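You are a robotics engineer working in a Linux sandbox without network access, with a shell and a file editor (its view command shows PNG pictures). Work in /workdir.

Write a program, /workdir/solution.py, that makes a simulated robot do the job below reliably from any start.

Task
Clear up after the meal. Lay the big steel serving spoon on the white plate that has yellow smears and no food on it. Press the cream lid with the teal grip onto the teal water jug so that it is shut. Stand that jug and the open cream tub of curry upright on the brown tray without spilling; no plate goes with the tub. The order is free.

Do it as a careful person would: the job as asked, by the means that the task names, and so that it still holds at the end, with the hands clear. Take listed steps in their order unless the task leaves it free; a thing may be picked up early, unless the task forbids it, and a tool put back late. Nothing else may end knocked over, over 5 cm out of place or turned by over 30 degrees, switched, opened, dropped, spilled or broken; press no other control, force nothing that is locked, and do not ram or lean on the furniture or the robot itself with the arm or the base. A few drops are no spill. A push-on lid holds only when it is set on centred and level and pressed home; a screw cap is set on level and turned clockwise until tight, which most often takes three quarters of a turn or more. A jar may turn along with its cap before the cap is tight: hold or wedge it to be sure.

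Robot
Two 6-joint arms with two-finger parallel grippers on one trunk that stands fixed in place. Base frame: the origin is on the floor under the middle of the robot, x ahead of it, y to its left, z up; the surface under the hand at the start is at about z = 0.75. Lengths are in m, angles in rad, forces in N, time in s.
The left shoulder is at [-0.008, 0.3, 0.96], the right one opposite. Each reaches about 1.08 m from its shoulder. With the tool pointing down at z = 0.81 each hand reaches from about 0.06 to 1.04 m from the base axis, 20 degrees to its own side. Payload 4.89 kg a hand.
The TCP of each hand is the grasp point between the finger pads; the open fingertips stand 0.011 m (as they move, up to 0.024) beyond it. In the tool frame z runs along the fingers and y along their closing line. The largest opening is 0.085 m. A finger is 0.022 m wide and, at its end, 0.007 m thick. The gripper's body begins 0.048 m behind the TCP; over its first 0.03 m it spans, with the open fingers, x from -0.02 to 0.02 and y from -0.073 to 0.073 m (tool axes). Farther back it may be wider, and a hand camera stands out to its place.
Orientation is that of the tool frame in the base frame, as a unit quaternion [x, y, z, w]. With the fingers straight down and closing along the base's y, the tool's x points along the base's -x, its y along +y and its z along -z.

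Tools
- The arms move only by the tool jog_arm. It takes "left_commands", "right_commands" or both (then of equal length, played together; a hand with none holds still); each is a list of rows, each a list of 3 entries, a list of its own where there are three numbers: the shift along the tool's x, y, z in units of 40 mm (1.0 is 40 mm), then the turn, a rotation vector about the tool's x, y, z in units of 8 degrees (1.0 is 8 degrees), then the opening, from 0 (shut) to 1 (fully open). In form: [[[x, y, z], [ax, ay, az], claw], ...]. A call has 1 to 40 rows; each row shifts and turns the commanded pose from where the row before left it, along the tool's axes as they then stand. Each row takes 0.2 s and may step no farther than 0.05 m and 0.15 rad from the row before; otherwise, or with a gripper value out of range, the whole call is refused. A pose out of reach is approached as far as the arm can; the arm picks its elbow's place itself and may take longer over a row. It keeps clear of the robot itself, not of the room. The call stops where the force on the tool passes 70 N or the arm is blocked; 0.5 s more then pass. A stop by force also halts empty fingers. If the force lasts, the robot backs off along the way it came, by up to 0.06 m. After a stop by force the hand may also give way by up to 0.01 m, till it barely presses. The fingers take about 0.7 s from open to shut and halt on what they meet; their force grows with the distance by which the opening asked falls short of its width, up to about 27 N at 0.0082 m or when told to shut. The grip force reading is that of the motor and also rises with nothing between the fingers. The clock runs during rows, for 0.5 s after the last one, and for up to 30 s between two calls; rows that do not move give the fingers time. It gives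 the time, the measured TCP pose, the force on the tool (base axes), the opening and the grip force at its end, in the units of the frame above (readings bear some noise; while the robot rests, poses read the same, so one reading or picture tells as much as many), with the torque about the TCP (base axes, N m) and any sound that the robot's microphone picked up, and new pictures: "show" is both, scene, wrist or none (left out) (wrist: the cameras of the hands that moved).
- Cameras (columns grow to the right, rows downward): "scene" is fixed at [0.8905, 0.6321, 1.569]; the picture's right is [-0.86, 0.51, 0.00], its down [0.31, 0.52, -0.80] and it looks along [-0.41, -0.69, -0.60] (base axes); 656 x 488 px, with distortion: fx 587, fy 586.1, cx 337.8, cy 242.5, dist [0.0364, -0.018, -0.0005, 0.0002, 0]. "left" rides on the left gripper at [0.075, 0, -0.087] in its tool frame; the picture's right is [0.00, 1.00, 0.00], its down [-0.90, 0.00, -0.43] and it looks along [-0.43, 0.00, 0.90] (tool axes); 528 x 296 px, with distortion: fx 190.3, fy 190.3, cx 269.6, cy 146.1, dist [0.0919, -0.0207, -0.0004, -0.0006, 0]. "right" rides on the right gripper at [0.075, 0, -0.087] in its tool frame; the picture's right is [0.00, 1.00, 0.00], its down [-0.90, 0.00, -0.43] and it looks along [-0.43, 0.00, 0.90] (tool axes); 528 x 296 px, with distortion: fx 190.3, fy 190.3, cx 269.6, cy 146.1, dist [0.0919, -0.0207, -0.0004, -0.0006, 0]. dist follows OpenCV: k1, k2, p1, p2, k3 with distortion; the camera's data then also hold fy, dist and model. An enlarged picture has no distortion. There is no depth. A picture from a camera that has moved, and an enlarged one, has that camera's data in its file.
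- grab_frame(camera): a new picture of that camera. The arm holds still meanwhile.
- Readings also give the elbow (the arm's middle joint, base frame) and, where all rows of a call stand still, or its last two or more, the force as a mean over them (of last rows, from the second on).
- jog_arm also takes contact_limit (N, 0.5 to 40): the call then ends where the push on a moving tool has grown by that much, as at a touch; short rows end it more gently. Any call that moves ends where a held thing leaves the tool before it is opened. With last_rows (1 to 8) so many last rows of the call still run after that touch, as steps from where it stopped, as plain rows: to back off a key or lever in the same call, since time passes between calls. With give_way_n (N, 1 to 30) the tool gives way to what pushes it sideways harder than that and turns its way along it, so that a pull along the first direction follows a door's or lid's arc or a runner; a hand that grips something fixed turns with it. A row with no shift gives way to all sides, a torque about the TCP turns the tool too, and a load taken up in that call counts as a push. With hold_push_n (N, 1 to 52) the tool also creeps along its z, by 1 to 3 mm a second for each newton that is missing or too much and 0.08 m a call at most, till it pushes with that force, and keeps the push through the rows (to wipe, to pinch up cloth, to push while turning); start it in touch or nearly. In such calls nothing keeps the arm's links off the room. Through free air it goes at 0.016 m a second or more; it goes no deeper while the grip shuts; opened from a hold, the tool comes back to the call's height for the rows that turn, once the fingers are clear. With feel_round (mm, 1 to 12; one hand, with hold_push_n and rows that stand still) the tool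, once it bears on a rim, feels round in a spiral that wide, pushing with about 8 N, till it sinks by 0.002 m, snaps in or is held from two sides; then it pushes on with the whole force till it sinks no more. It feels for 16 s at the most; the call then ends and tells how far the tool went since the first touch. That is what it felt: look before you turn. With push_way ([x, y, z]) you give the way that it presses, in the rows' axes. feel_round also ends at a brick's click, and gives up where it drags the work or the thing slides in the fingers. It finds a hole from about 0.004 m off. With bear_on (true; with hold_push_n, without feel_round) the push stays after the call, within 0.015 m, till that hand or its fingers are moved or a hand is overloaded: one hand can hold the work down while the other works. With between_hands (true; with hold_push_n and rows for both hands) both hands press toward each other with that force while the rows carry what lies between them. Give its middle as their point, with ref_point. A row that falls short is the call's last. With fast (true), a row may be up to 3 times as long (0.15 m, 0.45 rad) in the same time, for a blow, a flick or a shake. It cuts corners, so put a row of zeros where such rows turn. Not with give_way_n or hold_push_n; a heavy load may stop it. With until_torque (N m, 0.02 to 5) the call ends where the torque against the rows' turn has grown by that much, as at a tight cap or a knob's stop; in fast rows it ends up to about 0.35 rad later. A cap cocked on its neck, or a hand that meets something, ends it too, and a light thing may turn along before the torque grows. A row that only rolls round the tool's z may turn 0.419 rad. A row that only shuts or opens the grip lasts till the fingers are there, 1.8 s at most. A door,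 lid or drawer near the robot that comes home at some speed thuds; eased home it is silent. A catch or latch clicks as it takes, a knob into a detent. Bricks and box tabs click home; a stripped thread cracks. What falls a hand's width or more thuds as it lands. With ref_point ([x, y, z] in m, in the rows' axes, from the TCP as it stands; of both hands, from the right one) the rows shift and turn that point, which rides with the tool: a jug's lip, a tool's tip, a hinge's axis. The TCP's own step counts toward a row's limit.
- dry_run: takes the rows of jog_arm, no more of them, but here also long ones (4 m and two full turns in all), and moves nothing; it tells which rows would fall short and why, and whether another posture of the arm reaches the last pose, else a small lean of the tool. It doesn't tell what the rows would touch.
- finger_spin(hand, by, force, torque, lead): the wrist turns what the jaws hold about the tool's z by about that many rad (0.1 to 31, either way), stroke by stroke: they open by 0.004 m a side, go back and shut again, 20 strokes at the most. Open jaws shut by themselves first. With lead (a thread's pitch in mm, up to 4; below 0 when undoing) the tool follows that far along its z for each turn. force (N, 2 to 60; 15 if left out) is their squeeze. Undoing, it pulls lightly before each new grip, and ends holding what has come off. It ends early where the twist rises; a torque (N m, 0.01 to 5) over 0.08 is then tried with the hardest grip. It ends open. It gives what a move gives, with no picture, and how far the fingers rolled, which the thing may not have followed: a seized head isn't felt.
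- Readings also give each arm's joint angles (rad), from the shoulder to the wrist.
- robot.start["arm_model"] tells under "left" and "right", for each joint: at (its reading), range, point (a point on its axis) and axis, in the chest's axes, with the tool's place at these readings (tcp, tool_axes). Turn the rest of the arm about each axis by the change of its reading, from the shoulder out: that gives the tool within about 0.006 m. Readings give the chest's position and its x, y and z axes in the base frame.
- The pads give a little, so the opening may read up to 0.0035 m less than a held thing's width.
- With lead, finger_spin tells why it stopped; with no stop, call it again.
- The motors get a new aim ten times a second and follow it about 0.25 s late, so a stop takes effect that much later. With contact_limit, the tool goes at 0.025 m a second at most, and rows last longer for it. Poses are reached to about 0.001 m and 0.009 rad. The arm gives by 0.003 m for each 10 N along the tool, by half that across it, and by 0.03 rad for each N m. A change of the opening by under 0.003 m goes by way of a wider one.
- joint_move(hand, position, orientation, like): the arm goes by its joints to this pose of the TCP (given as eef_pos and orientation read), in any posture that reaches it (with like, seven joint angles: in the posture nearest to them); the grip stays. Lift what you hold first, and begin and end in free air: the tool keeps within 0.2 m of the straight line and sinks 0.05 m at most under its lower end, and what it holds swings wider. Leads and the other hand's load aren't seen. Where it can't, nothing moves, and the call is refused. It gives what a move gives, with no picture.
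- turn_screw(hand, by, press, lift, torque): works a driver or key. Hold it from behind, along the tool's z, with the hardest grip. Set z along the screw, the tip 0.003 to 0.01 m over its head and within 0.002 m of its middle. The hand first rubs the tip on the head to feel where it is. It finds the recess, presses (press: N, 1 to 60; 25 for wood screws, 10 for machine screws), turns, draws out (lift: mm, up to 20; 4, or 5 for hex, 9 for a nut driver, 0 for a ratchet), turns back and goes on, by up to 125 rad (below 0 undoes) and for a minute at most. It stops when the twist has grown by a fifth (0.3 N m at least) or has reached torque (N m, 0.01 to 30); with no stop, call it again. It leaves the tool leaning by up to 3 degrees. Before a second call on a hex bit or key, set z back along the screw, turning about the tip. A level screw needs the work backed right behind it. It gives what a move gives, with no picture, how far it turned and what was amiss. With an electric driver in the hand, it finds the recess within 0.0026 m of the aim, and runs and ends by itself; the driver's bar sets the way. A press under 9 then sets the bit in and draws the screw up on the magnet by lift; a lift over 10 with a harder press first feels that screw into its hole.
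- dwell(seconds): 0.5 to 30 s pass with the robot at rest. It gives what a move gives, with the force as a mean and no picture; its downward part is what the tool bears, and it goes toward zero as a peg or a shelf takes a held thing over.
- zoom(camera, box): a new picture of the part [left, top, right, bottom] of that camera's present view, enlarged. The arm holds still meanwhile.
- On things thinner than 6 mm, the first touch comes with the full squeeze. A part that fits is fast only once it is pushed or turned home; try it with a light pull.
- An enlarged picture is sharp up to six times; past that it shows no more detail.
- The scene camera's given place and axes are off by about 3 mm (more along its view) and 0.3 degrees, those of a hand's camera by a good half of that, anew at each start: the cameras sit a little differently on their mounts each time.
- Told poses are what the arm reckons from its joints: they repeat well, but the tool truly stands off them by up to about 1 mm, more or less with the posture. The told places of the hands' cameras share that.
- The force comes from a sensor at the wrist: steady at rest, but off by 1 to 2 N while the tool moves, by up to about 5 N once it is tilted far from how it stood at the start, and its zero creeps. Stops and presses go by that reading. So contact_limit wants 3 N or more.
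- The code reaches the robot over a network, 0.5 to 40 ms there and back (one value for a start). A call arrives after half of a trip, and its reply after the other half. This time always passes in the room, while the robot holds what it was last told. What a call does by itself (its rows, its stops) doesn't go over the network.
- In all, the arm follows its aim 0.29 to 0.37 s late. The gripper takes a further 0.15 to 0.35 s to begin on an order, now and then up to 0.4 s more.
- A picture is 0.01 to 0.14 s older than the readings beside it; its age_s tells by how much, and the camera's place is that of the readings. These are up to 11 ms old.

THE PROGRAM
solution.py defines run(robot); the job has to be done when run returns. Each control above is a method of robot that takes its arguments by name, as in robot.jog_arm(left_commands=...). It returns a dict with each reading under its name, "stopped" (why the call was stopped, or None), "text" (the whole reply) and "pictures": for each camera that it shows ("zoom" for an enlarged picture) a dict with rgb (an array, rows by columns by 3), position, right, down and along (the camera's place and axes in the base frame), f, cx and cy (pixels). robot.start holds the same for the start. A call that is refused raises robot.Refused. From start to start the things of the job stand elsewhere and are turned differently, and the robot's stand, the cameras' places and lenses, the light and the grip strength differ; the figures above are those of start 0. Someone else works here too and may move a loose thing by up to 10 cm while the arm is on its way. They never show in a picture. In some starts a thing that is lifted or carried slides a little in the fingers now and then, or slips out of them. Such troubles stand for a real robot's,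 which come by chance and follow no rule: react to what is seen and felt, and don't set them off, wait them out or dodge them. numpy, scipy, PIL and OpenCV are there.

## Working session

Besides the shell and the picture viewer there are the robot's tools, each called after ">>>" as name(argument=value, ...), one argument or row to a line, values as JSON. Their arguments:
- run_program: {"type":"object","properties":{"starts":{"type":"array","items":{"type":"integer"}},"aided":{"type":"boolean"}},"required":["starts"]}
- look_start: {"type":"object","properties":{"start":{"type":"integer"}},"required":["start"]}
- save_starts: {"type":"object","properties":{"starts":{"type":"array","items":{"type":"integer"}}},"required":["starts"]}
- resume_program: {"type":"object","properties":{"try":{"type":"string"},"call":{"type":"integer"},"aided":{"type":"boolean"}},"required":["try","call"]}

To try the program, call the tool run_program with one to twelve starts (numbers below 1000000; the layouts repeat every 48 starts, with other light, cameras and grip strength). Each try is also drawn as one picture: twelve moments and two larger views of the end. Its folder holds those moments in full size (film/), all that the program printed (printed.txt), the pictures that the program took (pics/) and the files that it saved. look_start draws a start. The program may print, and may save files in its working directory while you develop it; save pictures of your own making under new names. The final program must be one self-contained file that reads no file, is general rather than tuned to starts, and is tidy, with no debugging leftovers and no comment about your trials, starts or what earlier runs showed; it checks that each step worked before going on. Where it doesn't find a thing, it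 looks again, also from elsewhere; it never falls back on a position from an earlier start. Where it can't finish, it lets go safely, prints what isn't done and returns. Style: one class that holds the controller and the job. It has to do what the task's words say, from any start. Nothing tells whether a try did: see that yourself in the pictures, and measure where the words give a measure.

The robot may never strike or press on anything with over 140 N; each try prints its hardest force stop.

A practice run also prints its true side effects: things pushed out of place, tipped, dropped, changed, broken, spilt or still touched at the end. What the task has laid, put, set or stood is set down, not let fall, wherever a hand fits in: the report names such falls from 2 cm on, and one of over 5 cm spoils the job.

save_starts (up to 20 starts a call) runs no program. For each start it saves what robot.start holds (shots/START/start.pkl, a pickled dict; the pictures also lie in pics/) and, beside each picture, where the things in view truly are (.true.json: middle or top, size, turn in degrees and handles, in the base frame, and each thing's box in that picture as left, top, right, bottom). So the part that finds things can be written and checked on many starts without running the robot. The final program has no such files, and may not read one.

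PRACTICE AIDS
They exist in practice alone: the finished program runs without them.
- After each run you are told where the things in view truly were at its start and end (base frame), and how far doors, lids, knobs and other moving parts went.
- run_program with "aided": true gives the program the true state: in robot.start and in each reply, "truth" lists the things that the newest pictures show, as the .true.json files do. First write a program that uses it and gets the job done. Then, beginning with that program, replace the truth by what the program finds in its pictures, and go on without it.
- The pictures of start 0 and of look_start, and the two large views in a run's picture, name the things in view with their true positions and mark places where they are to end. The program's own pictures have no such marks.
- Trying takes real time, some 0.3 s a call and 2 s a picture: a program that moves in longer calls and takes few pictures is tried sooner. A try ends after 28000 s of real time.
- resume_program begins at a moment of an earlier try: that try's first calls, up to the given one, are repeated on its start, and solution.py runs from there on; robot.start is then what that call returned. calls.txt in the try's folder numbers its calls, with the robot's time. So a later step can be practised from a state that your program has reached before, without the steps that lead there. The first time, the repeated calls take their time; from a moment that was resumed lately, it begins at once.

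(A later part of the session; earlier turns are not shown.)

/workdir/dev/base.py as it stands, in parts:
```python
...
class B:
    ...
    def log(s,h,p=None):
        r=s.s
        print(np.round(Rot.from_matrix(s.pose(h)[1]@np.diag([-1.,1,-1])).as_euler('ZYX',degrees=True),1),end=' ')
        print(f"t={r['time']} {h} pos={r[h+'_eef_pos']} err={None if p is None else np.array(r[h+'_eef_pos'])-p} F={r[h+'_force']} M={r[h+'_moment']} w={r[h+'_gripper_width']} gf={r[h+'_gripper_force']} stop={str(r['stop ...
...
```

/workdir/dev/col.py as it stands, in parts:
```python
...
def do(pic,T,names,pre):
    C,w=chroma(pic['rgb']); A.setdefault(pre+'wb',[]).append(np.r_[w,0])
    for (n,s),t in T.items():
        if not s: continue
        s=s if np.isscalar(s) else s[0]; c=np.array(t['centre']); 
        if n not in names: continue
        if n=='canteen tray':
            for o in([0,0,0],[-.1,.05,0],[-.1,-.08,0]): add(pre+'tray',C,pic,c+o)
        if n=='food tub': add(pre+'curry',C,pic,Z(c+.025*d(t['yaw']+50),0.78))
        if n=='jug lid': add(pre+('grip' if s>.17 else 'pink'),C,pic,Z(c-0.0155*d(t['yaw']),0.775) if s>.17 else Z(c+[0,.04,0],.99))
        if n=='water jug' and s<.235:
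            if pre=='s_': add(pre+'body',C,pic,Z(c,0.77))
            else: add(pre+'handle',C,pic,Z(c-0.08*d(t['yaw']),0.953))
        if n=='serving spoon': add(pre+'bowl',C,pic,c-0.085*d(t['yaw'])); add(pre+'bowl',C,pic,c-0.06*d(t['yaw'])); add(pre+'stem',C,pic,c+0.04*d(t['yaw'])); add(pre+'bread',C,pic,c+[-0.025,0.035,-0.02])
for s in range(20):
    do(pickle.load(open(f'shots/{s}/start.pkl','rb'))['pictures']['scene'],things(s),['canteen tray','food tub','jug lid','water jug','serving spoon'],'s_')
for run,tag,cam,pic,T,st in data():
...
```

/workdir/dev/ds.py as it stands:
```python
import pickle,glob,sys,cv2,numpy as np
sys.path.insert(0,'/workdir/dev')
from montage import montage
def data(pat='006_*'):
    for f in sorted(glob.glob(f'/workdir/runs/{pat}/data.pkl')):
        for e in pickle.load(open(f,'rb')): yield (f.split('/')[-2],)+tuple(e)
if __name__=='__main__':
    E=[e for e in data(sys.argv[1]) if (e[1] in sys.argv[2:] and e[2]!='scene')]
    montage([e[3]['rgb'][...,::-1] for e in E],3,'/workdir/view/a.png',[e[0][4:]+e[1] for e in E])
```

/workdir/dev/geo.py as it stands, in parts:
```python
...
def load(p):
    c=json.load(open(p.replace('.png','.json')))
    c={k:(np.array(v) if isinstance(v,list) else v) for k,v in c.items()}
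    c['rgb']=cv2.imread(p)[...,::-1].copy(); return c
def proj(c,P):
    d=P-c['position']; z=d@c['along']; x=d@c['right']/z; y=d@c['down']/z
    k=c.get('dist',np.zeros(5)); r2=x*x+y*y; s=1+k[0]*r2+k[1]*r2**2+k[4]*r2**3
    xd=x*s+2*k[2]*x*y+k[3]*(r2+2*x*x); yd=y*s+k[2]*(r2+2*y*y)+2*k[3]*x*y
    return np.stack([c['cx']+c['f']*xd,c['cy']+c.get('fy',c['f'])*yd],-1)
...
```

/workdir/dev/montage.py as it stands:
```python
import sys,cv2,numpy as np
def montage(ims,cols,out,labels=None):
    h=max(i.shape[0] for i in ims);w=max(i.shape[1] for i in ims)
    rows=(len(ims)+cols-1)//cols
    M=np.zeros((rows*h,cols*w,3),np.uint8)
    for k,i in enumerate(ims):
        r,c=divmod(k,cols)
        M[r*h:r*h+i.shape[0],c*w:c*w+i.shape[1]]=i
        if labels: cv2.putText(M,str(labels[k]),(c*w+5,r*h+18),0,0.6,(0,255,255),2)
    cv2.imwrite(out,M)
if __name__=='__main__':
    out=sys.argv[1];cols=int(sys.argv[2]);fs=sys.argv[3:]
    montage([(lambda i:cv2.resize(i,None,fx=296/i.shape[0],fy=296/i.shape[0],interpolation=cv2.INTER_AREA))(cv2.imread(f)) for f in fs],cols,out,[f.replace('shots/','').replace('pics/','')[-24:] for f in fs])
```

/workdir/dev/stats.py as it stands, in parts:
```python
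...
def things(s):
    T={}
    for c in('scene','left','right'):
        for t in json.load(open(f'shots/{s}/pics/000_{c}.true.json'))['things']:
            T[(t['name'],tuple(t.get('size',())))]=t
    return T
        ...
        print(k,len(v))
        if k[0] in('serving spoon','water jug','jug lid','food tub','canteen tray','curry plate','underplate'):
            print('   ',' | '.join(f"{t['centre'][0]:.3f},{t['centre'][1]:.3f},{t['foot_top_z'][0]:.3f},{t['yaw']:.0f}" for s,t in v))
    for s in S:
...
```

```bash
cd /workdir && mkdir -p src && cat > src/a_head.py <<'E'
"""Clear up after the meal: jug and curry tub onto the tray, lid onto the jug, spoon onto its plate.

Things are found by matching their outlines and colours in the pictures.
A place is (x, y, z, turn, pitch, roll): of a thing's outline, or of a hand's TCP.
At (0, 0, 0) a hand points down and closes along y, with its camera on the near side.
Lengths are in m, angles in degrees, forces in N.
"""
import itertools
from collections import namedtuple

import cv2
import numpy as np
from scipy.spatial.transform import Rotation

TABLE = 0.75
TRAY_FLOOR = TABLE + 0.004
HANDS = ("left", "right")


# ---------------------------------------------------------------- geometry

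def place(xy, z, turn=0.0, pitch=0.0, roll=0.0):
    return np.array([xy[0], xy[1], z, turn, pitch, roll], float)


def raised(at, by):
    return at + np.array([0, 0, by, 0, 0, 0])


def toward(angle):
    return np.stack([np.cos(np.radians(angle)), np.sin(np.radians(angle))], -1)


def bearing(vector):
    return np.degrees(np.arctan2(vector[..., 1], vector[..., 0]))


def wrapped(angle):
    return (angle + 180.0) % 360.0 - 180.0


def apart(a, b):
    return float(np.hypot(a[0] - b[0], a[1] - b[1]))


def axes(at):
    """Rotation matrices of one place or of many. A positive pitch lowers the +x end."""
    return Rotation.from_euler("ZYX", at[..., 3:], degrees=True).as_matrix()


def tool_axes(at):
    return axes(at) * np.array([-1.0, 1.0, -1.0])


def spread(at, points):
    """Where points given in a place's own axes lie, for one place or for many."""
    return at[..., None, :3] + np.asarray(points) @ np.swapaxes(axes(at), -1, -2)


E
cat > src/b_vision.py <<'E'
# ---------------------------------------------------------------- what the things look like

Shape = namedtuple("Shape", "height points normals colour patch turns")


def arc(radius, start=0.0, end=360.0, centre=(0.0, 0.0)):
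    return np.array(centre) + np.array(radius) * toward(np.linspace(start, end, 60))


def rounded_box(length, width, corner):
    inner = np.array([length, width]) / 2 - corner
    line = np.vstack([arc(corner, a, a + 90, inner * np.sign(toward(a + 45))) for a in (0, 90, 180, 270)])
    return np.vstack([line, line[:1]])


def spouted(radius, tip):
    return np.vstack([(tip, 0), arc(radius, 21, 339), (tip, 0)])


def grid(xs, ys, z):
    return np.array([(x, y, z) for x in xs for y in ys])


def shape(height, lines, colour=None, patch=None, turns=range(0, 360, 4), count=160):
    """A level outline, `height` over what the thing stands on, and points where it shows a colour."""
    starts = np.vstack([line[:-1] for line in lines])
    steps = np.vstack([np.diff(line, axis=0) for line in lines])
    lengths = np.linalg.norm(steps, axis=1)
    ends = np.cumsum(lengths)
    marks = (np.arange(count) + 0.5) / count * ends[-1]
    i = np.searchsorted(ends, marks)
    along = steps[i] / lengths[i, None]
    points = starts[i] + along * (marks - ends[i] + lengths[i])[:, None]
    flat = np.zeros(count)
    return Shape(height, np.c_[points, flat], np.c_[along[:, 1], -along[:, 0], flat], colour, patch, turns)


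SPOON_SIDE = np.array([(-104, 0), (-99, 5), (-91, 8.5), (-80, 9.8), (-60, 9), (-40, 7.2), (-20, 5.6),
                       (0, 4.7), (20, 4.6), (36, 5), (46, 8.5)]) / 1000
SHAPES = {
    "tray": shape(0.021, [rounded_box(0.43, 0.32, 0.04)], "brown",
                  grid(np.linspace(-0.19, 0.19, 7), np.linspace(-0.135, 0.135, 5), -0.015), range(-90, 90, 2)),
    "jug": shape(0.217, [spouted(0.0745, 0.104), arc(0.0715, 25, 335)], "teal",
                 grid(np.linspace(-0.106, -0.086, 5), (-0.004, 0.004), -0.014)),
    "lid": shape(0.011, [spouted(0.0745, 0.107)], "teal",
                 grid(np.linspace(-0.018, 0.018, 9), (0.0,), 0.012)),
    "tub": shape(0.063, [rounded_box(0.137, 0.128, 0.022)], "curry",
                 grid(np.linspace(-0.04, 0.04, 5), np.linspace(-0.036, 0.036, 5), -0.04), range(-90, 90, 4)),
    "spoon": shape(0.008, [SPOON_SIDE, SPOON_SIDE * (1, -1), arc((0.029, 0.027), -160, 160, (0.075, 0))], "steel",
                   grid((0.06, 0.075, 0.09), (-0.014, 0, 0.014), 0.0), range(0, 360, 3)),
    "plate": shape(0.026, [arc(0.0915)], turns=(0,)),
    "other jug": shape(0.243, [arc(0.081)], "pink",
                       grid(np.linspace(-0.05, 0.05, 4), np.linspace(-0.05, 0.05, 4), 0.0), (0,)),
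}
# Bounds of log(red / green) and of log(green / blue), with the light's own tint taken out.
COLOURS = {
    "teal": ((-2.0, -0.14), (-0.13, 0.2)),
    "curry": ((0.1, 0.7), (0.7, 9.0)),
    "brown": ((0.07, 0.38), (0.02, 0.33)),
    "pink": ((0.17, 0.6), (-0.25, 0.04)),
    "steel": ((0.04, 0.25), (0.07, 0.45)),
}


# ---------------------------------------------------------------- finding things in pictures

def developed(picture):
    """The picture with its logarithm and its white-balanced tints added."""
    light = np.log(picture["rgb"].astype(np.float32) + 6)
    smooth = cv2.GaussianBlur(light, (0, 0), 0.9)
    tint = smooth[..., :2] - smooth[..., 1:]
    pale = (smooth[..., 1] >= np.percentile(smooth[..., 1], 60)) & (np.abs(tint).max(-1) < 0.3)
    if pale.any():
        tint = tint - np.median(tint[pale], axis=0)
    return dict(picture, light=light, tint=tint)


def project(picture, points):
    """Column and row of points in a picture, and whether they are in view."""
    rays = points - picture["position"]
    depth = np.maximum(rays @ picture["along"], 1e-3)
    x, y = rays @ picture["right"] / depth, rays @ picture["down"] / depth
    r2 = np.minimum(x * x + y * y, 3.0)
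    k1, k2, p1, p2, k3 = picture.get("dist", np.zeros(5))
    radial = 1 + r2 * (k1 + r2 * (k2 + r2 * k3))
    u = picture["cx"] + picture["f"] * (x * radial + 2 * p1 * x * y + p2 * (r2 + 2 * x * x))
    v = picture["cy"] + picture.get("fy", picture["f"]) * (y * radial + p1 * (r2 + 2 * y * y) + 2 * p2 * x * y)
    rows, columns = picture["rgb"].shape[:2]
    return u, v, (r2 < 3.0) & (u > 1) & (u < columns - 2) & (v > 1) & (v < rows - 2)


def sample(picture, image, points):
    """An image's values at a two-dimensional array of points, and whether they are in view."""
    u, v, seen = project(picture, points)
    return cv2.remap(image, u.astype(np.float32), v.astype(np.float32), cv2.INTER_LINEAR,
                     borderMode=cv2.BORDER_REPLICATE), seen


def pixel_size(picture, at):
    return float(np.linalg.norm(at[:3] - picture["position"]) / picture["f"])


def level_grid(at, count, cell):
    """A square of level points round a place; x grows along its first index, y along its second."""
    offsets = np.arange(-count, count + 1) * cell
    return np.dstack(np.meshgrid(at[0] + offsets, at[1] + offsets, [at[2]], indexing="ij"))


def colour_mask(picture, colour):
    low, high = np.transpose(COLOURS[colour])
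    return ((picture["tint"] > low) & (picture["tint"] < high)).all(-1).astype(np.float32)


def edge_maps(picture, plane, blur, ways):
    """For each of so many directions, how clearly an edge faces that way at each point of a plane."""
    top, seen = sample(picture, cv2.GaussianBlur(picture["light"], (0, 0), blur), plane)
    gx, gy = (cv2.Sobel(top, cv2.CV_32F, *order, scale=1 / 8) for order in ((0, 1), (1, 0)))
    cos, sin = (gx * gx - gy * gy).mean(-1), (2 * gx * gy).mean(-1)
    power = np.hypot(cos, sin) + 1e-12
    clear = power / (power + 0.012 ** 2) * cv2.erode(seen.astype(np.float32), None)
    return [cv2.dilate(clear * np.maximum((cos * c + sin * s) / power, 0) ** 6, np.ones((3, 3)))
            for c, s in toward(np.arange(ways) * 360 / ways).astype(np.float32)]


def candidates(picture, name, near, radius, most):
    """The places within a radius, at the same height, where a thing's outline and colour fit best."""
    form, ways = SHAPES[name], 18
    size = np.linalg.norm(form.points, axis=1).max() + 0.01
    cell = max(0.9 * pixel_size(picture, near), size / 70, radius / 200)
    inner, border = int(radius / cell) + 1, int(size / cell) + 2
    plane = level_grid(near, inner + border, cell)
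    edges = edge_maps(picture, plane, max(0.6, 0.5 * cell / pixel_size(picture, near)), ways)
    if form.colour:
        coloured = np.multiply(*sample(picture, colour_mask(picture, form.colour), plane + (0, 0, form.patch[0, 2])))

    def gathered(maps, points):
        total = np.zeros((2 * inner + 1,) * 2, np.float32)
        for image, (i, j) in zip(maps, np.rint(points[:, :2] / cell).astype(int) + border):
            total += image[i:i + 2 * inner + 1, j:j + 2 * inner + 1]
        return total / len(points)

    scores = []
    for turn in form.turns:
        turned = axes(place((0, 0), 0, turn)).T
        facing = np.rint(bearing(form.normals[::2] @ turned) * ways / 180).astype(int) % ways
        score = gathered([edges[k] for k in facing], form.points[::2] @ turned)
        if form.colour:
            score *= np.minimum(0.3 + gathered(itertools.repeat(coloured), form.patch @ turned), 1)
        scores.append(score)
    best, best_turn = np.max(scores, axis=0), np.argmax(scores, axis=0)
    found = []
    for _ in range(most):
        i, j = np.unravel_index(best.argmax(), best.shape)
        if best[i, j] < 0.3:
            break
        found.append(place(plane[i + border, j + border], near[2], form.turns[best_turn[i, j]]))
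        cv2.circle(best, (int(j), int(i)), int(0.25 * size / cell), 0, -1)
    return found


def edge_strengths(picture, image, form, places, span):
    """How much more the light changes across an outline than along it, at each point of it."""
    def change(way):
        (a, seen), (b, _) = (sample(picture, image, spread(places, form.points + s * way)) for s in (span, -span))
        return np.sqrt(((a - b) ** 2).mean(-1)) * seen

    across, along = change(form.normals), change(np.cross(form.normals, (0, 0, 1)))
    return np.maximum(across - 2 * along, 0)


def fitted(picture, name, at, slack):
    """A place moved onto the picture's edges; `slack` is how far its z, pitch and roll may be off."""
    form, pixel = SHAPES[name], pixel_size(picture, at)
    random = np.random.default_rng(0)
    shift = max(0.002, 1.2 * pixel)
    scatter = np.array([shift, shift, slack[0], 2.5 * (len(form.turns) > 1), slack[1], slack[2]])
    sight = (at[:2] - picture["position"][:2]) / (at[2] - picture["position"][2])
    for span, share in ((max(0.002, 1.3 * pixel), 1.0), (max(0.0007, 0.8 * pixel), 0.4)):
        image = cv2.GaussianBlur(picture["light"], (0, 0), 0.7 * span / pixel)
        width = scatter * share
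        for _ in range(8):
            steps = random.normal(size=(120, 6)) * width
            tries = at + steps
            tries[:, :2] += steps[:, 2:3] * sight
            scores = np.log1p(edge_strengths(picture, image, form, tries, span) / 0.04).mean(-1)
            best = np.argsort(scores)[-15:]
            at, width = tries[best].mean(0), 0.3 * width + 0.7 * np.sqrt((steps[best] ** 2).mean(0))
    return at


def likeness(picture, name, at):
    """From 0 to 1: how much of a thing's outline shows at a place, lessened where its colour is missing."""
    form, pixel = SHAPES[name], pixel_size(picture, at)
    span = max(0.001, pixel)
    image = cv2.GaussianBlur(picture["light"], (0, 0), 0.7 * span / pixel)
    score = float(np.minimum(edge_strengths(picture, image, form, at[None], span) / 0.04, 1).mean())
    if form.colour:
        coloured, seen = sample(picture, colour_mask(picture, form.colour), spread(at[None], form.patch))
        score *= min(1.0, 0.2 + 2 * float((coloured * seen).sum()) / max(seen.sum(), 1))
    return score


def sightings(picture, name, near, radius, most=3, slack=(0, 0, 0)):
    """(likeness, place) of what looks like a thing within a radius, the best first."""
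    found = [fitted(picture, name, at, slack) for at in candidates(picture, name, near, radius, most)]
    return sorted(((likeness(picture, name, at), at) for at in found), key=lambda pair: -pair[0])


def plate_marks(picture, plate):
    """The shares of a plate that are smeared yellow and that are covered with food."""
    plane = level_grid(raised(plate, -0.01), 40, 0.002)
    tint, seen = sample(picture, picture["tint"], plane)
    inside = seen & (np.linalg.norm(plane[..., :2] - plate[:2], axis=-1) < 0.078)
    red, yellow = cv2.GaussianBlur(tint, (0, 0), 0.8)[inside].T
    food = (red > 0.14) & (yellow > 0.28)
    smeared = ~food & (red > -0.1) & (yellow > np.percentile(yellow, 20) + 0.07)
    return float(smeared.mean()), float(food.mean())


E
cat > dev/evalv.py <<'E'
import sys,time; sys.path.insert(0,'dev')
from ds import *; from stats import things
exec(open('src/a_head.py').read()+open('src/b_vision.py').read())
np.set_printoptions(precision=1,suppress=True,linewidth=160)
def true(T,name):
    n,s,off={'tray':('canteen tray',.43,0),'jug':('water jug',.229,.011),'lid':('jug lid',.182,-.0163),'tub':('food tub',.136,0),'spoon':('serving spoon',.208,0),'plate':('curry plate',.185,0),'other jug':('jug lid',.162,0)}[name]
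    for (a,b),t in T.items():
        if a==n and abs((b if np.isscalar(b) else b[0])-s)<.003:
            z=t['foot_top_z'][0]+SHAPES[name].height
            if name=='other jug': z=TABLE+SHAPES[name].height
            if name=='spoon': z=t['centre'][2]+.003
            return place(np.array(t['centre'][:2])+off*toward(t['yaw']),z,t['yaw']+(180 if name=='spoon' else 0))
R={}
def test(key,pic,T,name,wide,slack=(0,0,0),who=''):
    t=true(T,name)
    if t is None: return
    t0=time.time()
    s=sightings(pic,name,place((.55,0),t[2]) if wide else t+[.01,-.01,0,0,0,0],.65 if wide else .13,6 if name in('plate','spoon') and wide else 3,slack)
    good=[x for x in s if apart(x[1],t)<.015]; bad=[x for x in s if apart(x[1],t)>=.015]
    if name=='plate': bad=[x for x in bad if not any(apart(x[1],t[:2]+o)<.015 for o in([0,-.188],[.379,.062],[.456,-.124]))]
    e=np.full(6,np.nan)
    if good:
        e=good[0][1]-t; e[:3]*=1000; per=180 if name in('tray','tub') else 360; e[3]=0 if name in('plate','other jug') else (e[3]+per/2)%per-per/2
    R.setdefault((key,name),[]).append((good[0][0] if good else 0,bad[0][0] if bad else 0,e,time.time()-t0,who))
def report():
    for k,v in R.items():
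        e=np.array([x[2] for x in v]); g=np.array([x[0] for x in v]); b=np.array([x[1] for x in v])
        print(k,len(v),'good',(np.sort(g)[:5]*100).astype(int),'bad',(np.sort(b)[-2:]*100).astype(int),'mean',np.nanmean(e,0),'max',np.nanmax(abs(e),0),f'{np.mean([x[3] for x in v]):.1f}s')
if __name__=='__main__':
    for run,tag,cam,pic,T,st in data():
        pic=developed(pic)
        if tag=='survey':
            for n in SHAPES: test(tag,pic,T,n,True)
        elif tag=='survey2':
            for n in ('spoon','plate'): test(tag,pic,T,n,True)
        elif cam=='right':
            n=tag.split('_')[0].rstrip('2')
            if n=='shut': n='lid'
            if 'held' in tag: continue
            test(tag,pic,T,n,False,(.004,3,0) if n=='spoon' else (.002,0,0) if tag.endswith('_z') else (0,0,0))
    for s in range(20):
        pic=developed(pickle.load(open(f'shots/{s}/start.pkl','rb'))['pictures']['scene'])
        for n in SHAPES: test('scene',pic,things(s),n,True)
    report()
E
time python3 dev/evalv.py
```

```text
('survey', 'tray') 6 good [ 0 79 79 81 87] bad [56 93] mean [-0.1 -5.6  0.   0.3  0.   0. ] max [ 2.4 12.5  0.   2.1  0.   0. ] 0.6s
('survey', 'jug') 6 good [82 87 88 88 90] bad [38 43] mean [-0.3 -2.5  0.  -0.6  0.   0. ] max [2.1 4.2 0.  3.3 0.  0. ] 0.6s
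('survey', 'lid') 5 good [71 74 88 88 96] bad [30 37] mean [ 0.1 -3.  -0.   0.3  0.   0. ] max [2.6 6.5 0.  0.7 0.  0. ] 0.6s
('survey', 'tub') 6 good [66 80 81 85 86] bad [69 73] mean [-0.7  0.3 -0.   0.4  0.   0. ] max [5.4 4.  0.  1.1 0.  0. ] 0.4s
('survey', 'spoon') 6 good [60 63 66 67 69] bad [72 73] mean [ 1.  -0.7 -0.   0.6  0.   0. ] max [4.1 7.1 0.  7.5 0.  0. ] 1.0s
('survey', 'plate') 6 good [78 81 84 85 89] bad [70 72] mean [-1.5 -2.2 -0.   0.   0.   0. ] max [4.6 5.  0.  0.  0.  0. ] 0.4s
('survey', 'other jug') 6 good [70 75 75 76 90] bad [34 35] mean [ 1.5 -4.2  0.   0.   0.   0. ] max [3.5 5.7 0.  0.  0.  0. ] 0.2s
('tub', 'tub') 6 good [89 91 92 93 93] bad [58 58] mean [-1.   1.6 -0.   0.7  0.   0. ] max [2.5 3.4 0.  2.1 0.  0. ] 0.3s
('tub_z', 'tub') 6 good [87 89 89 90 91] bad [59 59] mean [-0.8  2.   0.1  0.3  0.   0. ] max [4.2 3.8 3.7 0.9 0.  0. ] 0.3s
('tub_pre', 'tub') 6 good [77 78 80 81 82] bad [56 56] mean [-3.4  0.2 -0.   0.7  0.   0. ] max [6.5 2.  0.  1.6 0.  0. ] 0.3s
('jug', 'jug') 6 good [61 65 74 75 76] bad [36 36] mean [-1. -3.  0.  3.  0.  0.] max [2.  5.  0.  4.3 0.  0. ] 0.3s
('jug_z', 'jug') 6 good [77 78 80 80 82] bad [31 31] mean [-1.8 -2.7  2.9  2.3  0.   0. ] max [3.8 4.  6.5 2.6 0.  0. ] 0.3s
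('jug_pre', 'jug') 6 good [13 56 61 66 69] bad [32 34] mean [-0.7 -4.3  0.  -2.4  0.   0. ] max [ 2.8  6.   0.  12.2  0.   0. ] 0.3s
('jug2', 'jug') 6 good [70 72 85 86 87] bad [40 43] mean [-2.  -2.5  0.   0.4  0.   0. ] max [4.6 5.  0.  4.7 0.  0. ] 0.3s
('jug2_z', 'jug') 6 good [86 88 89 89 89] bad [33 33] mean [-1.9 -2.7  3.3  1.4  0.   0. ] max [4.  4.6 7.  3.  0.  0. ] 0.3s
('lid', 'lid') 6 good [58 59 62 65 72] bad [16 26] mean [-1.3 -0.5 -0.   0.1  0.   0. ] max [2.7 3.7 0.  3.1 0.  0. ] 0.2s
('lid_z', 'lid') 6 good [79 81 84 90 91] bad [ 0 28] mean [-1.  -0.6  5.3  0.2  0.   0. ] max [2.8 3.5 9.2 0.6 0.  0. ] 0.2s
('lid_pre', 'lid') 6 good [47 52 54 57 58] bad [ 6 22] mean [-1.5 -2.  -0.   5.8  0.   0. ] max [ 2.5  9.   0.  26.5  0.   0. ] 0.2s
('shut', 'lid') 6 good [52 53 63 67 90] bad [25 32] mean [ 1.3 -2.2  0.   1.8  0.   0. ] max [5.1 3.2 0.  7.3 0.  0. ] 0.2s
('shut_z', 'lid') 6 good [80 85 85 87 87] bad [40 41] mean [ 0.4 -1.2  7.7  0.2  0.   0. ] max [ 4.7  3.1 13.3  0.5  0.   0. ] 0.2s
('survey2', 'spoon') 6 good [62 70 71 72 72] bad [76 77] mean [ 0.  -1.3 -0.  -0.7  0.   0. ] max [2.9 5.7 0.  3.4 0.  0. ] 1.0s
('survey2', 'plate') 6 good [84 85 86 89 92] bad [77 78] mean [-1.7 -3.7 -0.   0.   0.   0. ] max [3.  5.7 0.  0.  0.  0. ] 0.4s
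('plate', 'plate') 6 good [83 84 87 87 92] bad [44 44] mean [-1.6 -2.2 -0.   0.   0.   0. ] max [4.9 4.6 0.  0.  0.  0. ] 0.2s
('plate_z', 'plate') 6 good [76 77 80 86 94] bad [44 49] mean [ 0.1 -1.8  1.   0.   0.   0. ] max [2.7 3.6 5.8 0.  0.  0. ] 0.2s
('spoon', 'spoon') 6 good [71 72 74 76 77] bad [51 57] mean [ 0.5 -1.1  6.9  0.2  1.3  0. ] max [ 4.   3.2 11.8  0.5  2.1  0. ] 0.3s
('spoon_z', 'spoon') 6 good [70 72 75 76 78] bad [45 45] mean [ 0.4 -1.1  6.8  0.2  1.2  0. ] max [ 3.3  2.5 11.7  0.4  2.5  0. ] 0.3s
('spoon_pre', 'spoon') 6 good [ 0 70 74 74 76] bad [68 73] mean [ 5.5  6.  -7.   0.4 -2.7  0. ] max [ 8.4  9.9 13.2  0.5  5.3  0. ] 0.3s
('spoon_done', 'spoon') 6 good [65 65 76 78 79] bad [45 67] mean [ 2.4 -2.2  2.3 -0.3  4.   0. ] max [3.6 6.2 7.4 0.6 5.3 0. ] 0.3s
('spoon_done_z', 'spoon') 6 good [61 63 64 67 69] bad [41 45] mean [ 1.5 -1.1 -0.6 -0.4  4.2  0. ] max [5.1 2.3 3.1 0.7 5.6 0. ] 0.3s
('scene', 'tray') 20 good [ 0 68 75 86 88] bad [61 87] mean [ 1.4  0.6  0.  -0.2  0.   0. ] max [12.7 11.4  0.   1.   0.   0. ] 0.6s
('scene', 'jug') 20 good [ 0  0 30 34 75] bad [87 89] mean [-4.6 -1.1  0.  10.6  0.   0. ] max [ 11.1   7.8   0.  154.    0.    0. ] 0.7s
('scene', 'lid') 15 good [ 0  0 47 57 65] bad [63 70] mean [ -5.3  -0.4  -0.  -14.5   0.    0. ] max [ 14.6   7.    0.  155.8   0.    0. ] 0.7s
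('scene', 'tub') 20 good [ 0 82 91 93 93] bad [78 92] mean [-2.3  1.3 -0.   5.2  0.   0. ] max [12.2 10.9  0.  89.6  0.   0. ] 0.5s
('scene', 'spoon') 20 good [ 0  0  0  0 57] bad [73 76] mean [-2.  -0.4 -0.   2.3  0.   0. ] max [10.8  7.2  0.   7.8  0.   0. ] 1.0s
('scene', 'plate') 20 good [0 0 0 0 0] bad [86 93] mean [-4.2  0.4 -0.   0.   0.   0. ] max [9.5 8.  0.  0.  0.  0. ] 0.4s
('scene', 'other jug') 20 good [ 0 51 63 64 78] bad [43 90] mean [-4.5 -0.4  0.   0.   0.   0. ] max [14.6  6.4  0.   0.   0.   0. ] 0.3s
real	2m26.527s
user	2m20.112s
sys	0m6.726s
```

```bash
cd /workdir && cat > dev/fing.py <<'E'
import sys; sys.path.insert(0,'dev')
from evalv import *
E=list(data())
# pixel convention
sh=[]
for a,b in zip(E,E[1:]):
    if b[1]=='plate_z':
        t=true(a[4],'plate'); pl=level_grid(t,200,0.0005)
        A=sample(a[3],a[3]['rgb'].astype(np.float32).mean(-1),pl)[0];B=sample(b[3],b[3]['rgb'].astype(np.float32).mean(-1),pl)[0]
        w=np.eye(2,3,dtype=np.float32); _,w=cv2.findTransformECC(A,B,w,cv2.MOTION_TRANSLATION)
        print(w[:,2]*0.5,'mm; px sizes',pixel_size(a[3],t)*1000,pixel_size(b[3],t)*1000)
ims=[]
for run,tag,cam,pic,T,st in E:
    if tag=='lid':
        p=np.array(st['right_eef_pos']);R=Rotation.from_quat(st['right_orientation']).as_matrix()
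        k=5; im=cv2.resize(np.clip(pic['rgb'][...,::-1]*2.5,0,255).astype(np.uint8),None,fx=k,fy=k,interpolation=cv2.INTER_CUBIC)
        for s in(1,-1):
            L=np.array([(.011,.0496,-.01),(.011,.0496,.011),(.011,.0426,.011),(-.011,.0426,.011),(-.011,.0426,-.026)])*(1,s,1)
            u,v,_=project(pic,p+L@R.T)
            cv2.polylines(im,[np.int32(np.c_[u,v]*k)],False,(0,0,255))
        ims.append(np.hstack([im[165*k:250*k,145*k:210*k],im[165*k:250*k,328*k:393*k]]))
montage(ims,3,'view/a.png')
E
python3 dev/fing.py
```

```text
[0.3 0.3] mm; px sizes 1.6830148357018948 0.8106244576919023
[0.3 0.3] mm; px sizes 1.6817513351473845 0.8097098954680986
[0.4 0. ] mm; px sizes 1.6799198890442595 0.8093583511907525
[0.4 0.1] mm; px sizes 1.6804637976581454 0.8148770468013613
[0.4 0.2] mm; px sizes 1.6828804553669081 0.8109702472938025
[0.4 0.1] mm; px sizes 1.6805306750041595 0.8148488474337208
```

View /workdir/view/a.png

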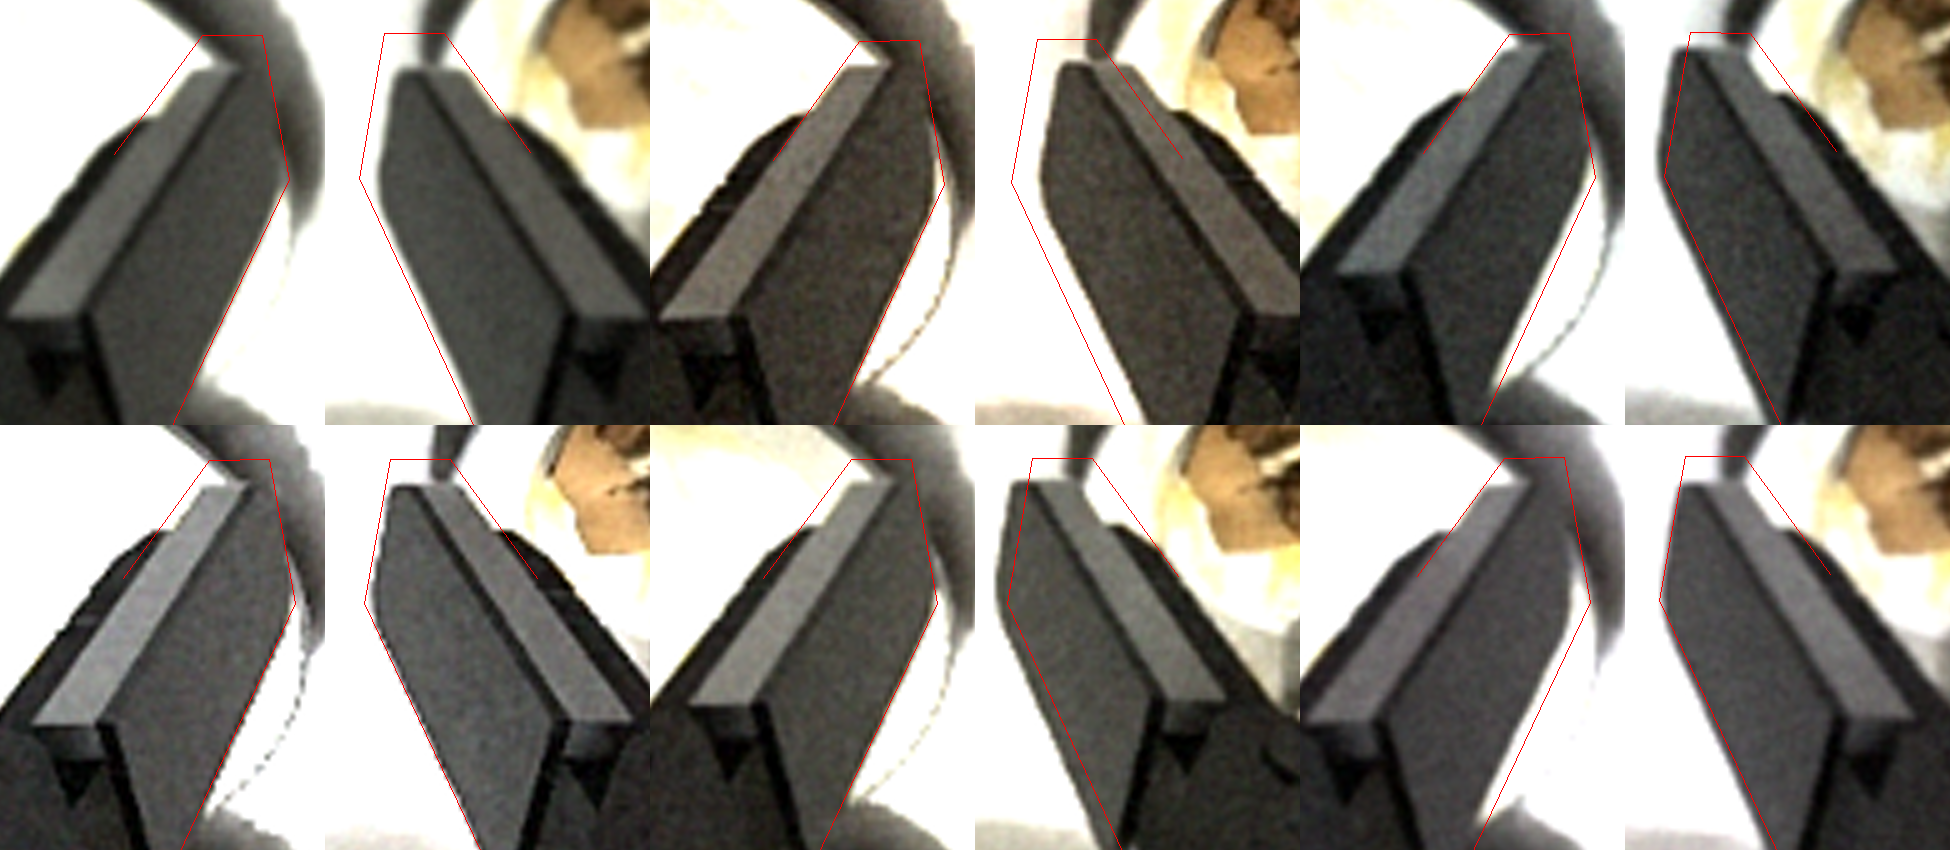

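```bash
cd /workdir && python3 - <<'E'
s=open('src/b_vision.py').read()
s=s.replace('"height points normals colour patch turns"','"height points tangents colour patch turns"')
s=s.replace('''    starts = np.vstack([line[:-1] for line in lines])
''','''    lines = [np.pad(line, ((0, 0), (0, 3 - line.shape[1]))) for line in lines]
    starts = np.vstack([line[:-1] for line in lines])
''')
s=s.replace('''    along = steps[i] / lengths[i, None]
    points = starts[i] + along * (marks - ends[i] + lengths[i])[:, None]
    flat = np.zeros(count)
    return Shape(height, np.c_[points, flat], np.c_[along[:, 1], -along[:, 0], flat], colour, patch, turns)
''','''    tangents = steps[i] / lengths[i, None]
    points = starts[i] + tangents * (marks - ends[i] + lengths[i])[:, None]
    return Shape(height, points, tangents, colour, patch, turns)
''')
s=s.replace('A level outline, `height`','An outline, `height`')
s=s.replace('u = picture["cx"] + ','u = picture["cx"] - 0.5 + ').replace('v = picture["cy"] + ','v = picture["cy"] - 0.5 + ')
s=s.replace('np.rint(bearing(form.normals[::2] @ turned) * ways / 180)','np.rint((bearing(form.tangents[::2] @ turned) + 90) * ways / 180)')
a=s.index('    def change(way):'); b=s.index('def fitted')
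s=s[:a]+'''    points = spread(places, form.points)
    rays = unit(points - picture["position"])
    across = unit(np.cross(rays, form.tangents @ np.swapaxes(axes(places), -1, -2)))

    def change(way):
        (a, seen), (b, _) = (sample(picture, image, points + s * way) for s in (span, -span))
        return np.sqrt(((a - b) ** 2).mean(-1)) * seen

    return np.maximum(change(across) - 2 * change(np.cross(rays, across)), 0)


'''+s[b:]
a=s.index('def fitted'); b=s.index('def likeness')
s=s[:a]+'''def fitted(picture, form, at, slack):
    """A place moved onto the picture's edges; `slack` is how far each of its six numbers may be off."""
    pixel = pixel_size(picture, at)
    random = np.random.default_rng(0)
    sight = (at[:2] - picture["position"][:2]) / (at[2] - picture["position"][2])
    for span, share in ((max(0.002, 1.3 * pixel), 1.0), (max(0.0007, 0.8 * pixel), 0.4)):
        image = cv2.GaussianBlur(picture["light"], (0, 0), 0.7 * span / pixel)
        width = np.multiply(slack, share)
        for _ in range(8):
            steps = random.normal(size=(120, 6)) * width
            tries = at + steps
            tries[:, :2] += steps[:, 2:3] * sight
            scores = np.log1p(edge_strengths(picture, image, form, tries, span) / 0.04).mean(-1)
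            best = np.argsort(scores)[-15:]
            at, width = tries[best].mean(0), 0.3 * width + 0.7 * np.sqrt((steps[best] ** 2).mean(0))
    return at


'''+s[b:]
s=s.replace('''def sightings(picture, name, near, radius, most=3, slack=(0, 0, 0)):
    """(likeness, place) of what looks like a thing within a radius, the best first."""
    found = [fitted(picture, name, at, slack) for at in candidates(picture, name, near, radius, most)]
''','''def sightings(picture, name, near, radius, most=3, rise=0.0, tilt=0.0):
    """(likeness, place) of what looks like a thing within a radius, the best first."""
    shift = max(0.002, 1.2 * pixel_size(picture, near))
    slack = (shift, shift, rise, 2.5, tilt, 0)
    found = [fitted(picture, SHAPES[name], at, slack) for at in candidates(picture, name, near, radius, most)]
''')
s=s.replace('# Bounds of log','''# The edges of an open finger's pad that its hand's camera sees, in the axes of the hand's place.
PAD_EDGES = np.array([(-11, 42.6, -11), (-11, 42.6, 26.5), (-11, 49.6, 26.5), (-11, 49.6, -11),
                      (-11, 42.6, -11), (11, 42.6, -11), (11, 42.6, 20)]) / 1000
PADS = shape(0.0, [PAD_EDGES, PAD_EDGES * (1, -1, 1)])
# Bounds of log''')
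open('src/b_vision.py','w').write(s)
s=open('src/a_head.py').read()
s=s.replace('def apart','''def unit(vectors):
    return vectors / np.linalg.norm(vectors, axis=-1, keepdims=True)


def apart''')
open('src/a_head.py','w').write(s)
s=open('dev/evalv.py').read()
s=s.replace("else 3,slack)","else 3,*slack[:2])")
s=s.replace("R={}\n","""R={}
def tool(st,h):
    return np.r_[st[h+'_eef_pos'],Rotation.from_matrix(Rotation.from_quat(st[h+'_orientation']).as_matrix()*[-1,1,-1]).as_euler('ZYX',degrees=True)]
def calib(pic,st,h,form=None,start=(0,0,0)):
    at=tool(st,h); a0=at.copy(); a0[:3]+=axes(at)@start
    f=fitted(pic,form or PADS,a0,(.002,.002,.003,0,0,0)); return axes(at).T@(f[:3]-at[:3]),f
""")
open('dev/evalv.py','w').write(s)
E
cat > dev/fing.py <<'E'
import sys; sys.path.insert(0,'dev')
from evalv import *
A={}
for run,tag,cam,pic,T,st in data():
    if cam=='right' and tag in('lid','tub','jug','survey','survey2','plate','spoon'):
        A.setdefault(run,[]).append(calib(developed(pic),st,cam,start=(0.001,0,.003))[0]*1000)
for k,v in A.items(): print(k,np.median(v,0),np.std(v,0))
B=[]
for s in range(20):
    st=pickle.load(open(f'shots/{s}/start.pkl','rb'))
    for h in HANDS: B.append(calib(developed(st['pictures'][h]),st,h,start=(0.001,0,.003))[0]*1000)
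print(np.mean(B,0),np.median(B,0),np.std(B,0)); print(np.array(B)[1::2][[0,1,10,3,5,7]])
# object errors in the hand's axes, against the pad offset
O={}
for run,tag,cam,pic,T,st in data():
    if tag in('lid_z','tub_z','jug_z','jug2_z','plate_z','spoon_z'):
        n=tag[:-2].rstrip('2'); t=true(T,n); f=sightings(developed(pic),n,t,.02,1,.004,3*(n=='spoon'))[0][1]
        X=axes(tool(st,cam)); e=f[:3]-t[:3]-X@np.median(A[run],0)/1000
        O.setdefault(tag,[]).append(np.r_[X.T@e*1000,wrapped(f[3]-t[3])])
for k,v in O.items(): print(k,np.mean(v,0),np.std(v,0))
E
python3 dev/fing.py
```

```text
006_start0 [-1.6 -0.6  5. ] [1.1 0.5 0.7]
006_start1 [-1.   1.6  4.2] [0.9 0.3 0.8]
006_start10 [-1.6 -1.2  0.3] [1.  0.2 1. ]
006_start3 [0.5 0.3 0.7] [0.5 0.2 0.4]
006_start5 [ 2.5 -1.9 -2.8] [0.7 0.4 0.9]
006_start7 [-1.9 -2.   2.9] [1.  0.5 1. ]
[-1.2  0.1  1.6] [-1.1 -0.2  1.3] [1.9 1.2 2.3]
[[ 1.2 -0.9  5.1]
 [-0.8  1.7  4.8]
 [-2.5 -1.  -0.3]
 [-0.   0.4  0.5]
 [ 0.4 -1.9 -0.8]
 [-2.2 -1.8  2.6]]
tub_z [-1.2  0.9 -2.1  0.2] [1.3 2.5 1.6 0.2]
jug_z [-2.  -0.5  1.4  2.3] [1.  0.2 1.3 0.3]
jug2_z [-2.2 -0.3  1.8  1.3] [1.1 0.3 1.3 1.6]
lid_z [ 1.4 -0.1  3.8  0.2] [1.5 0.7 1.4 0.3]
plate_z [ 0.9 -0.5 -1.8 50.9] [2.3 0.5 4.8 1.3]
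spoon_z [0.2 0.  5.  0.2] [0.4 0.5 2.9 0.1]
```

```bash
cd /workdir && cat > dev/fing2.py <<'E'
import sys; sys.path.insert(0,'dev')
from evalv import *
from scipy.optimize import minimize
P=[]
for s in range(20):
    st=pickle.load(open(f'shots/{s}/start.pkl','rb'))
    for h in HANDS: P.append((developed(st['pictures'][h]),st,h))
def mk(q,o=(0,0,0)):
    w,yi,yo,L=q
    e=np.array([(-w,yi,-11),(-w,yi,L-11),(-w,yo,L-11),(-w,yo,-11),(-w,yi,-11),(w,yi,-11),(w,yi,20)])/1000+o
    return shape(0,[e,e*(1,-1,1)])
q=np.array([11,42.6,49.6,37.5])
ims=[cv2.GaussianBlur(p[0]['light'],(0,0),1.0) for p in P]
for it in range(5):
    F=[calib(*p,mk(q),(-.001,0,.0015)) for p in P]
    def cost(x):
        f=mk([x[0],42.6,x[1],x[2]]); return -np.mean([np.log1p(edge_strengths(p[0],im,f,a[1][None],.001)/.04).mean() for p,im,a in zip(P,ims,F)])
    r=minimize(cost,q[[0,2,3]],method='Nelder-Mead',options=dict(xatol=.05,fatol=1e-3,initial_simplex=q[[0,2,3]]+np.vstack([np.zeros(3),-np.eye(3)])))
    q[[0,2,3]]=r.x; B=np.array([f[0] for f in F])*1000; print(q,round(r.fun,3),B.mean(0),B.std(0))
A={}
for run,tag,cam,pic,T,st in data():
    if cam=='right' and tag in('lid','tub','jug','survey','survey2','plate','spoon'):
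        A.setdefault(run,[]).append(calib(developed(pic),st,cam,mk(q),B.mean(0)/1000)[0]*1000-B.mean(0))
for k,v in A.items(): print(k,np.median(v,0),np.std(v,0))
O={}
for run,tag,cam,pic,T,st in data():
    if tag in('lid_z','tub_z','jug_z','jug2_z','plate_z','spoon_z','shut_z'):
        n=tag[:-2].rstrip('2').replace('shut','lid'); t=true(T,n); f=sightings(developed(pic),n,t,.02,1,.004,3*(n=='spoon'))[0][1]
        X=axes(tool(st,cam)); e=f[:3]-t[:3]-X@np.median(A[run],0)/1000
        O.setdefault(tag,[]).append(np.r_[X.T@e*1000,wrapped(f[3]-t[3])])
for k,v in O.items(): print(k,np.mean(v,0),np.std(v,0))
E
python3 dev/fing2.py
```

```text
[10.6 42.6 50.2 37.3] -1.932 [-1.1  0.1  1.6] [1.9 1.2 2.3]
[10.7 42.6 50.3 37.4] -1.977 [-1.5  0.1  1.8] [1.7 1.2 2.3]
[10.9 42.6 50.4 37.5] -1.995 [-1.5  0.1  1.8] [1.7 1.2 2.3]
[11.  42.6 50.5 37.6] -2.017 [-1.6  0.1  2. ] [1.6 1.2 2.2]
[11.1 42.6 50.6 37.8] -2.036 [-1.7  0.1  2. ] [1.4 1.2 2.1]
006_start0 [ 0.5 -0.7  2.6] [0.4 0.5 0.3]
006_start1 [-1.2  1.5  3.2] [0.5 0.3 0.3]
006_start10 [-0.2 -1.2 -2.4] [0.4 0.2 0.3]
006_start3 [-0.3  0.1  0.4] [1.  0.2 0.3]
006_start5 [ 2.5 -1.8 -3.5] [0.4 0.4 0.1]
006_start7 [ 0.2 -2.1  0.9] [0.4 0.4 0.3]
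tub_z [-2.   1.  -0.6  0.2] [0.8 2.5 1.4 0.2]
jug_z [-2.8 -0.4  2.9  2.3] [0.5 0.3 0.5 0.3]
jug2_z [-2.9 -0.2  3.3  1.3] [0.8 0.3 0.5 1.6]
lid_z [0.7 0.  5.3 0.2] [1.  0.6 0.6 0.3]
shut_z [-0.3 -0.1  7.7  0.4] [0.7 0.7 2.2 0.2]
plate_z [ 0.1 -0.4 -0.3 50.9] [2.  0.6 4.4 1.3]
spoon_z [-0.6  0.1  6.5  0.2] [0.8 0.6 2.  0.1]
```

```bash
cd /workdir && python3 - <<'E'
s=open('src/b_vision.py').read()
a=s.index('PAD_EDGES = '); b=s.index('PADS = ')
s=s[:a]+'''PAD_EDGES = np.array([(-11.3, 43.5, -11), (-11.3, 43.5, 27.6), (-11.3, 51.8, 27.6), (-11.3, 51.8, -11),
                      (-11.3, 43.5, -11), (11.3, 43.5, -11), (11.3, 43.5, 20)]) / 1000
'''+s[b:]
s=s.replace('"lid": shape(0.011','"lid": shape(0.0155').replace("(0.0,), 0.012)","(0.0,), 0.008)")
s=s.replace('spouted(0.0745, 0.104), arc(0.0715, 25, 335)','spouted(0.0753, 0.106), arc(0.0722, 25, 335)').replace('shape(0.217','shape(0.2175')
s=s.replace('[arc(0.0915)]','[arc(0.0925), arc(0.0895)]')
open('src/b_vision.py','w').write(s)
s=open('dev/evalv.py').read()
s=s.replace(".229,.011",".229,.009")
s=s.replace("def test(","""def cdata(pat='006_*'):
    E=[list(e) for e in data(pat)]; A={}
    for e in E:
        e[3]=developed(e[3])
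        if e[2]=='right' and e[1] in('lid','tub','survey'): A.setdefault(e[0],[]).append(calib(e[3],e[5],'right')[0])
    for e in E:
        if e[2]=='right': e[3]['position']=e[3]['position']-axes(tool(e[5],'right'))@np.median(A[e[0]],0)
    return E
def overlay(pic,name,f,hx=.12,hy=.08,res=.0004):
    P=spread(f,np.dstack(np.meshgrid(np.arange(-hx,hx,res),np.arange(hy,-hy,-res),[0])).reshape(-1,3)).reshape(len(np.arange(hy,-hy,-res)),-1,3)
    im=sample(pic,pic['rgb'],P)[0][...,::-1]; im=np.clip(im*(200/np.percentile(im,95)),0,255).astype(np.uint8).copy()
    for p in SHAPES[name].points: cv2.circle(im,(int(round((p[0]+hx)/res)),int(round((hy-p[1])/res))),1,(0,0,255),-1)
    return im
def test(""")
open('dev/evalv.py','w').write(s)
E
cat > dev/t1.py <<'E'
import sys; sys.path.insert(0,'dev')
from evalv import *
B=[]
for s in range(20):
    st=pickle.load(open(f'shots/{s}/start.pkl','rb'))
    for h in HANDS: B.append(calib(developed(st['pictures'][h]),st,h)[0]*1000)
print(np.mean(B,0),np.std(B,0))
O={};ims=[];lab=[]
for run,tag,cam,pic,T,st in sorted(cdata(),key=lambda e:e[1]):
    if tag in('lid_z','tub_z','jug_z','jug2_z','plate_z','spoon_z','shut_z'):
        n=tag[:-2].rstrip('2').replace('shut','lid'); t=true(T,n); f=sightings(pic,n,t,.02,1,.004,3*(n=='spoon'))[0][1]
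        X=axes(tool(st,cam)); e=np.r_[X.T@(f[:3]-t[:3])*1000,wrapped(f[3]-t[3]),f[4]]
        O.setdefault(tag,[]).append(e)
        if n in('tub','spoon') and len(O[tag])<=3: ims.append(overlay(pic,n,f,hy=.08 if n=='tub' else .04)); lab.append(str(e))
for k,v in O.items(): print(k,np.mean(v,0),np.std(v,0))
print(np.array(O['tub_z']))
montage(ims,3,'view/a.png',lab)
E
python3 dev/t1.py
```

```text
[-0.1  0.1 -0.1] [1.4 1.3 2.2]
jug2_z [-0.1 -0.7  0.6  1.3  0. ] [0.8 0.4 0.4 1.6 0. ]
jug_z [ 0.  -0.8  0.3  2.   0. ] [0.7 0.5 0.4 1.1 0. ]
lid_z [ 0.7 -0.4  0.8  0.2  0. ] [0.7 0.5 0.4 0.3 0. ]
plate_z [ 0.3 -0.8  1.2 49.   0. ] [0.8 0.9 0.4 2.7 0. ]
shut_z [-0.3 -0.5  3.3  0.4  0. ] [0.8 1.  2.2 0.2 0. ]
spoon_z [-0.5 -0.3  6.3  0.2  1. ] [1.2 0.7 1.4 0.2 0.6]
tub_z [ 0.2  1.1 -3.8  0.1  0. ] [3.3 1.9 5.6 0.2 0. ]
[[ -2.6   3.2   0.5  -0.1   0. ]
 [ -2.    2.6  -0.5   0.2   0. ]
 [ -1.6   2.   -0.2  -0.    0. ]
 [ -2.2   1.9   0.9   0.1   0. ]
 [  5.3  -1.1 -11.1   0.2   0. ]
 [  4.4  -1.8 -12.3   0.3   0. ]]
```

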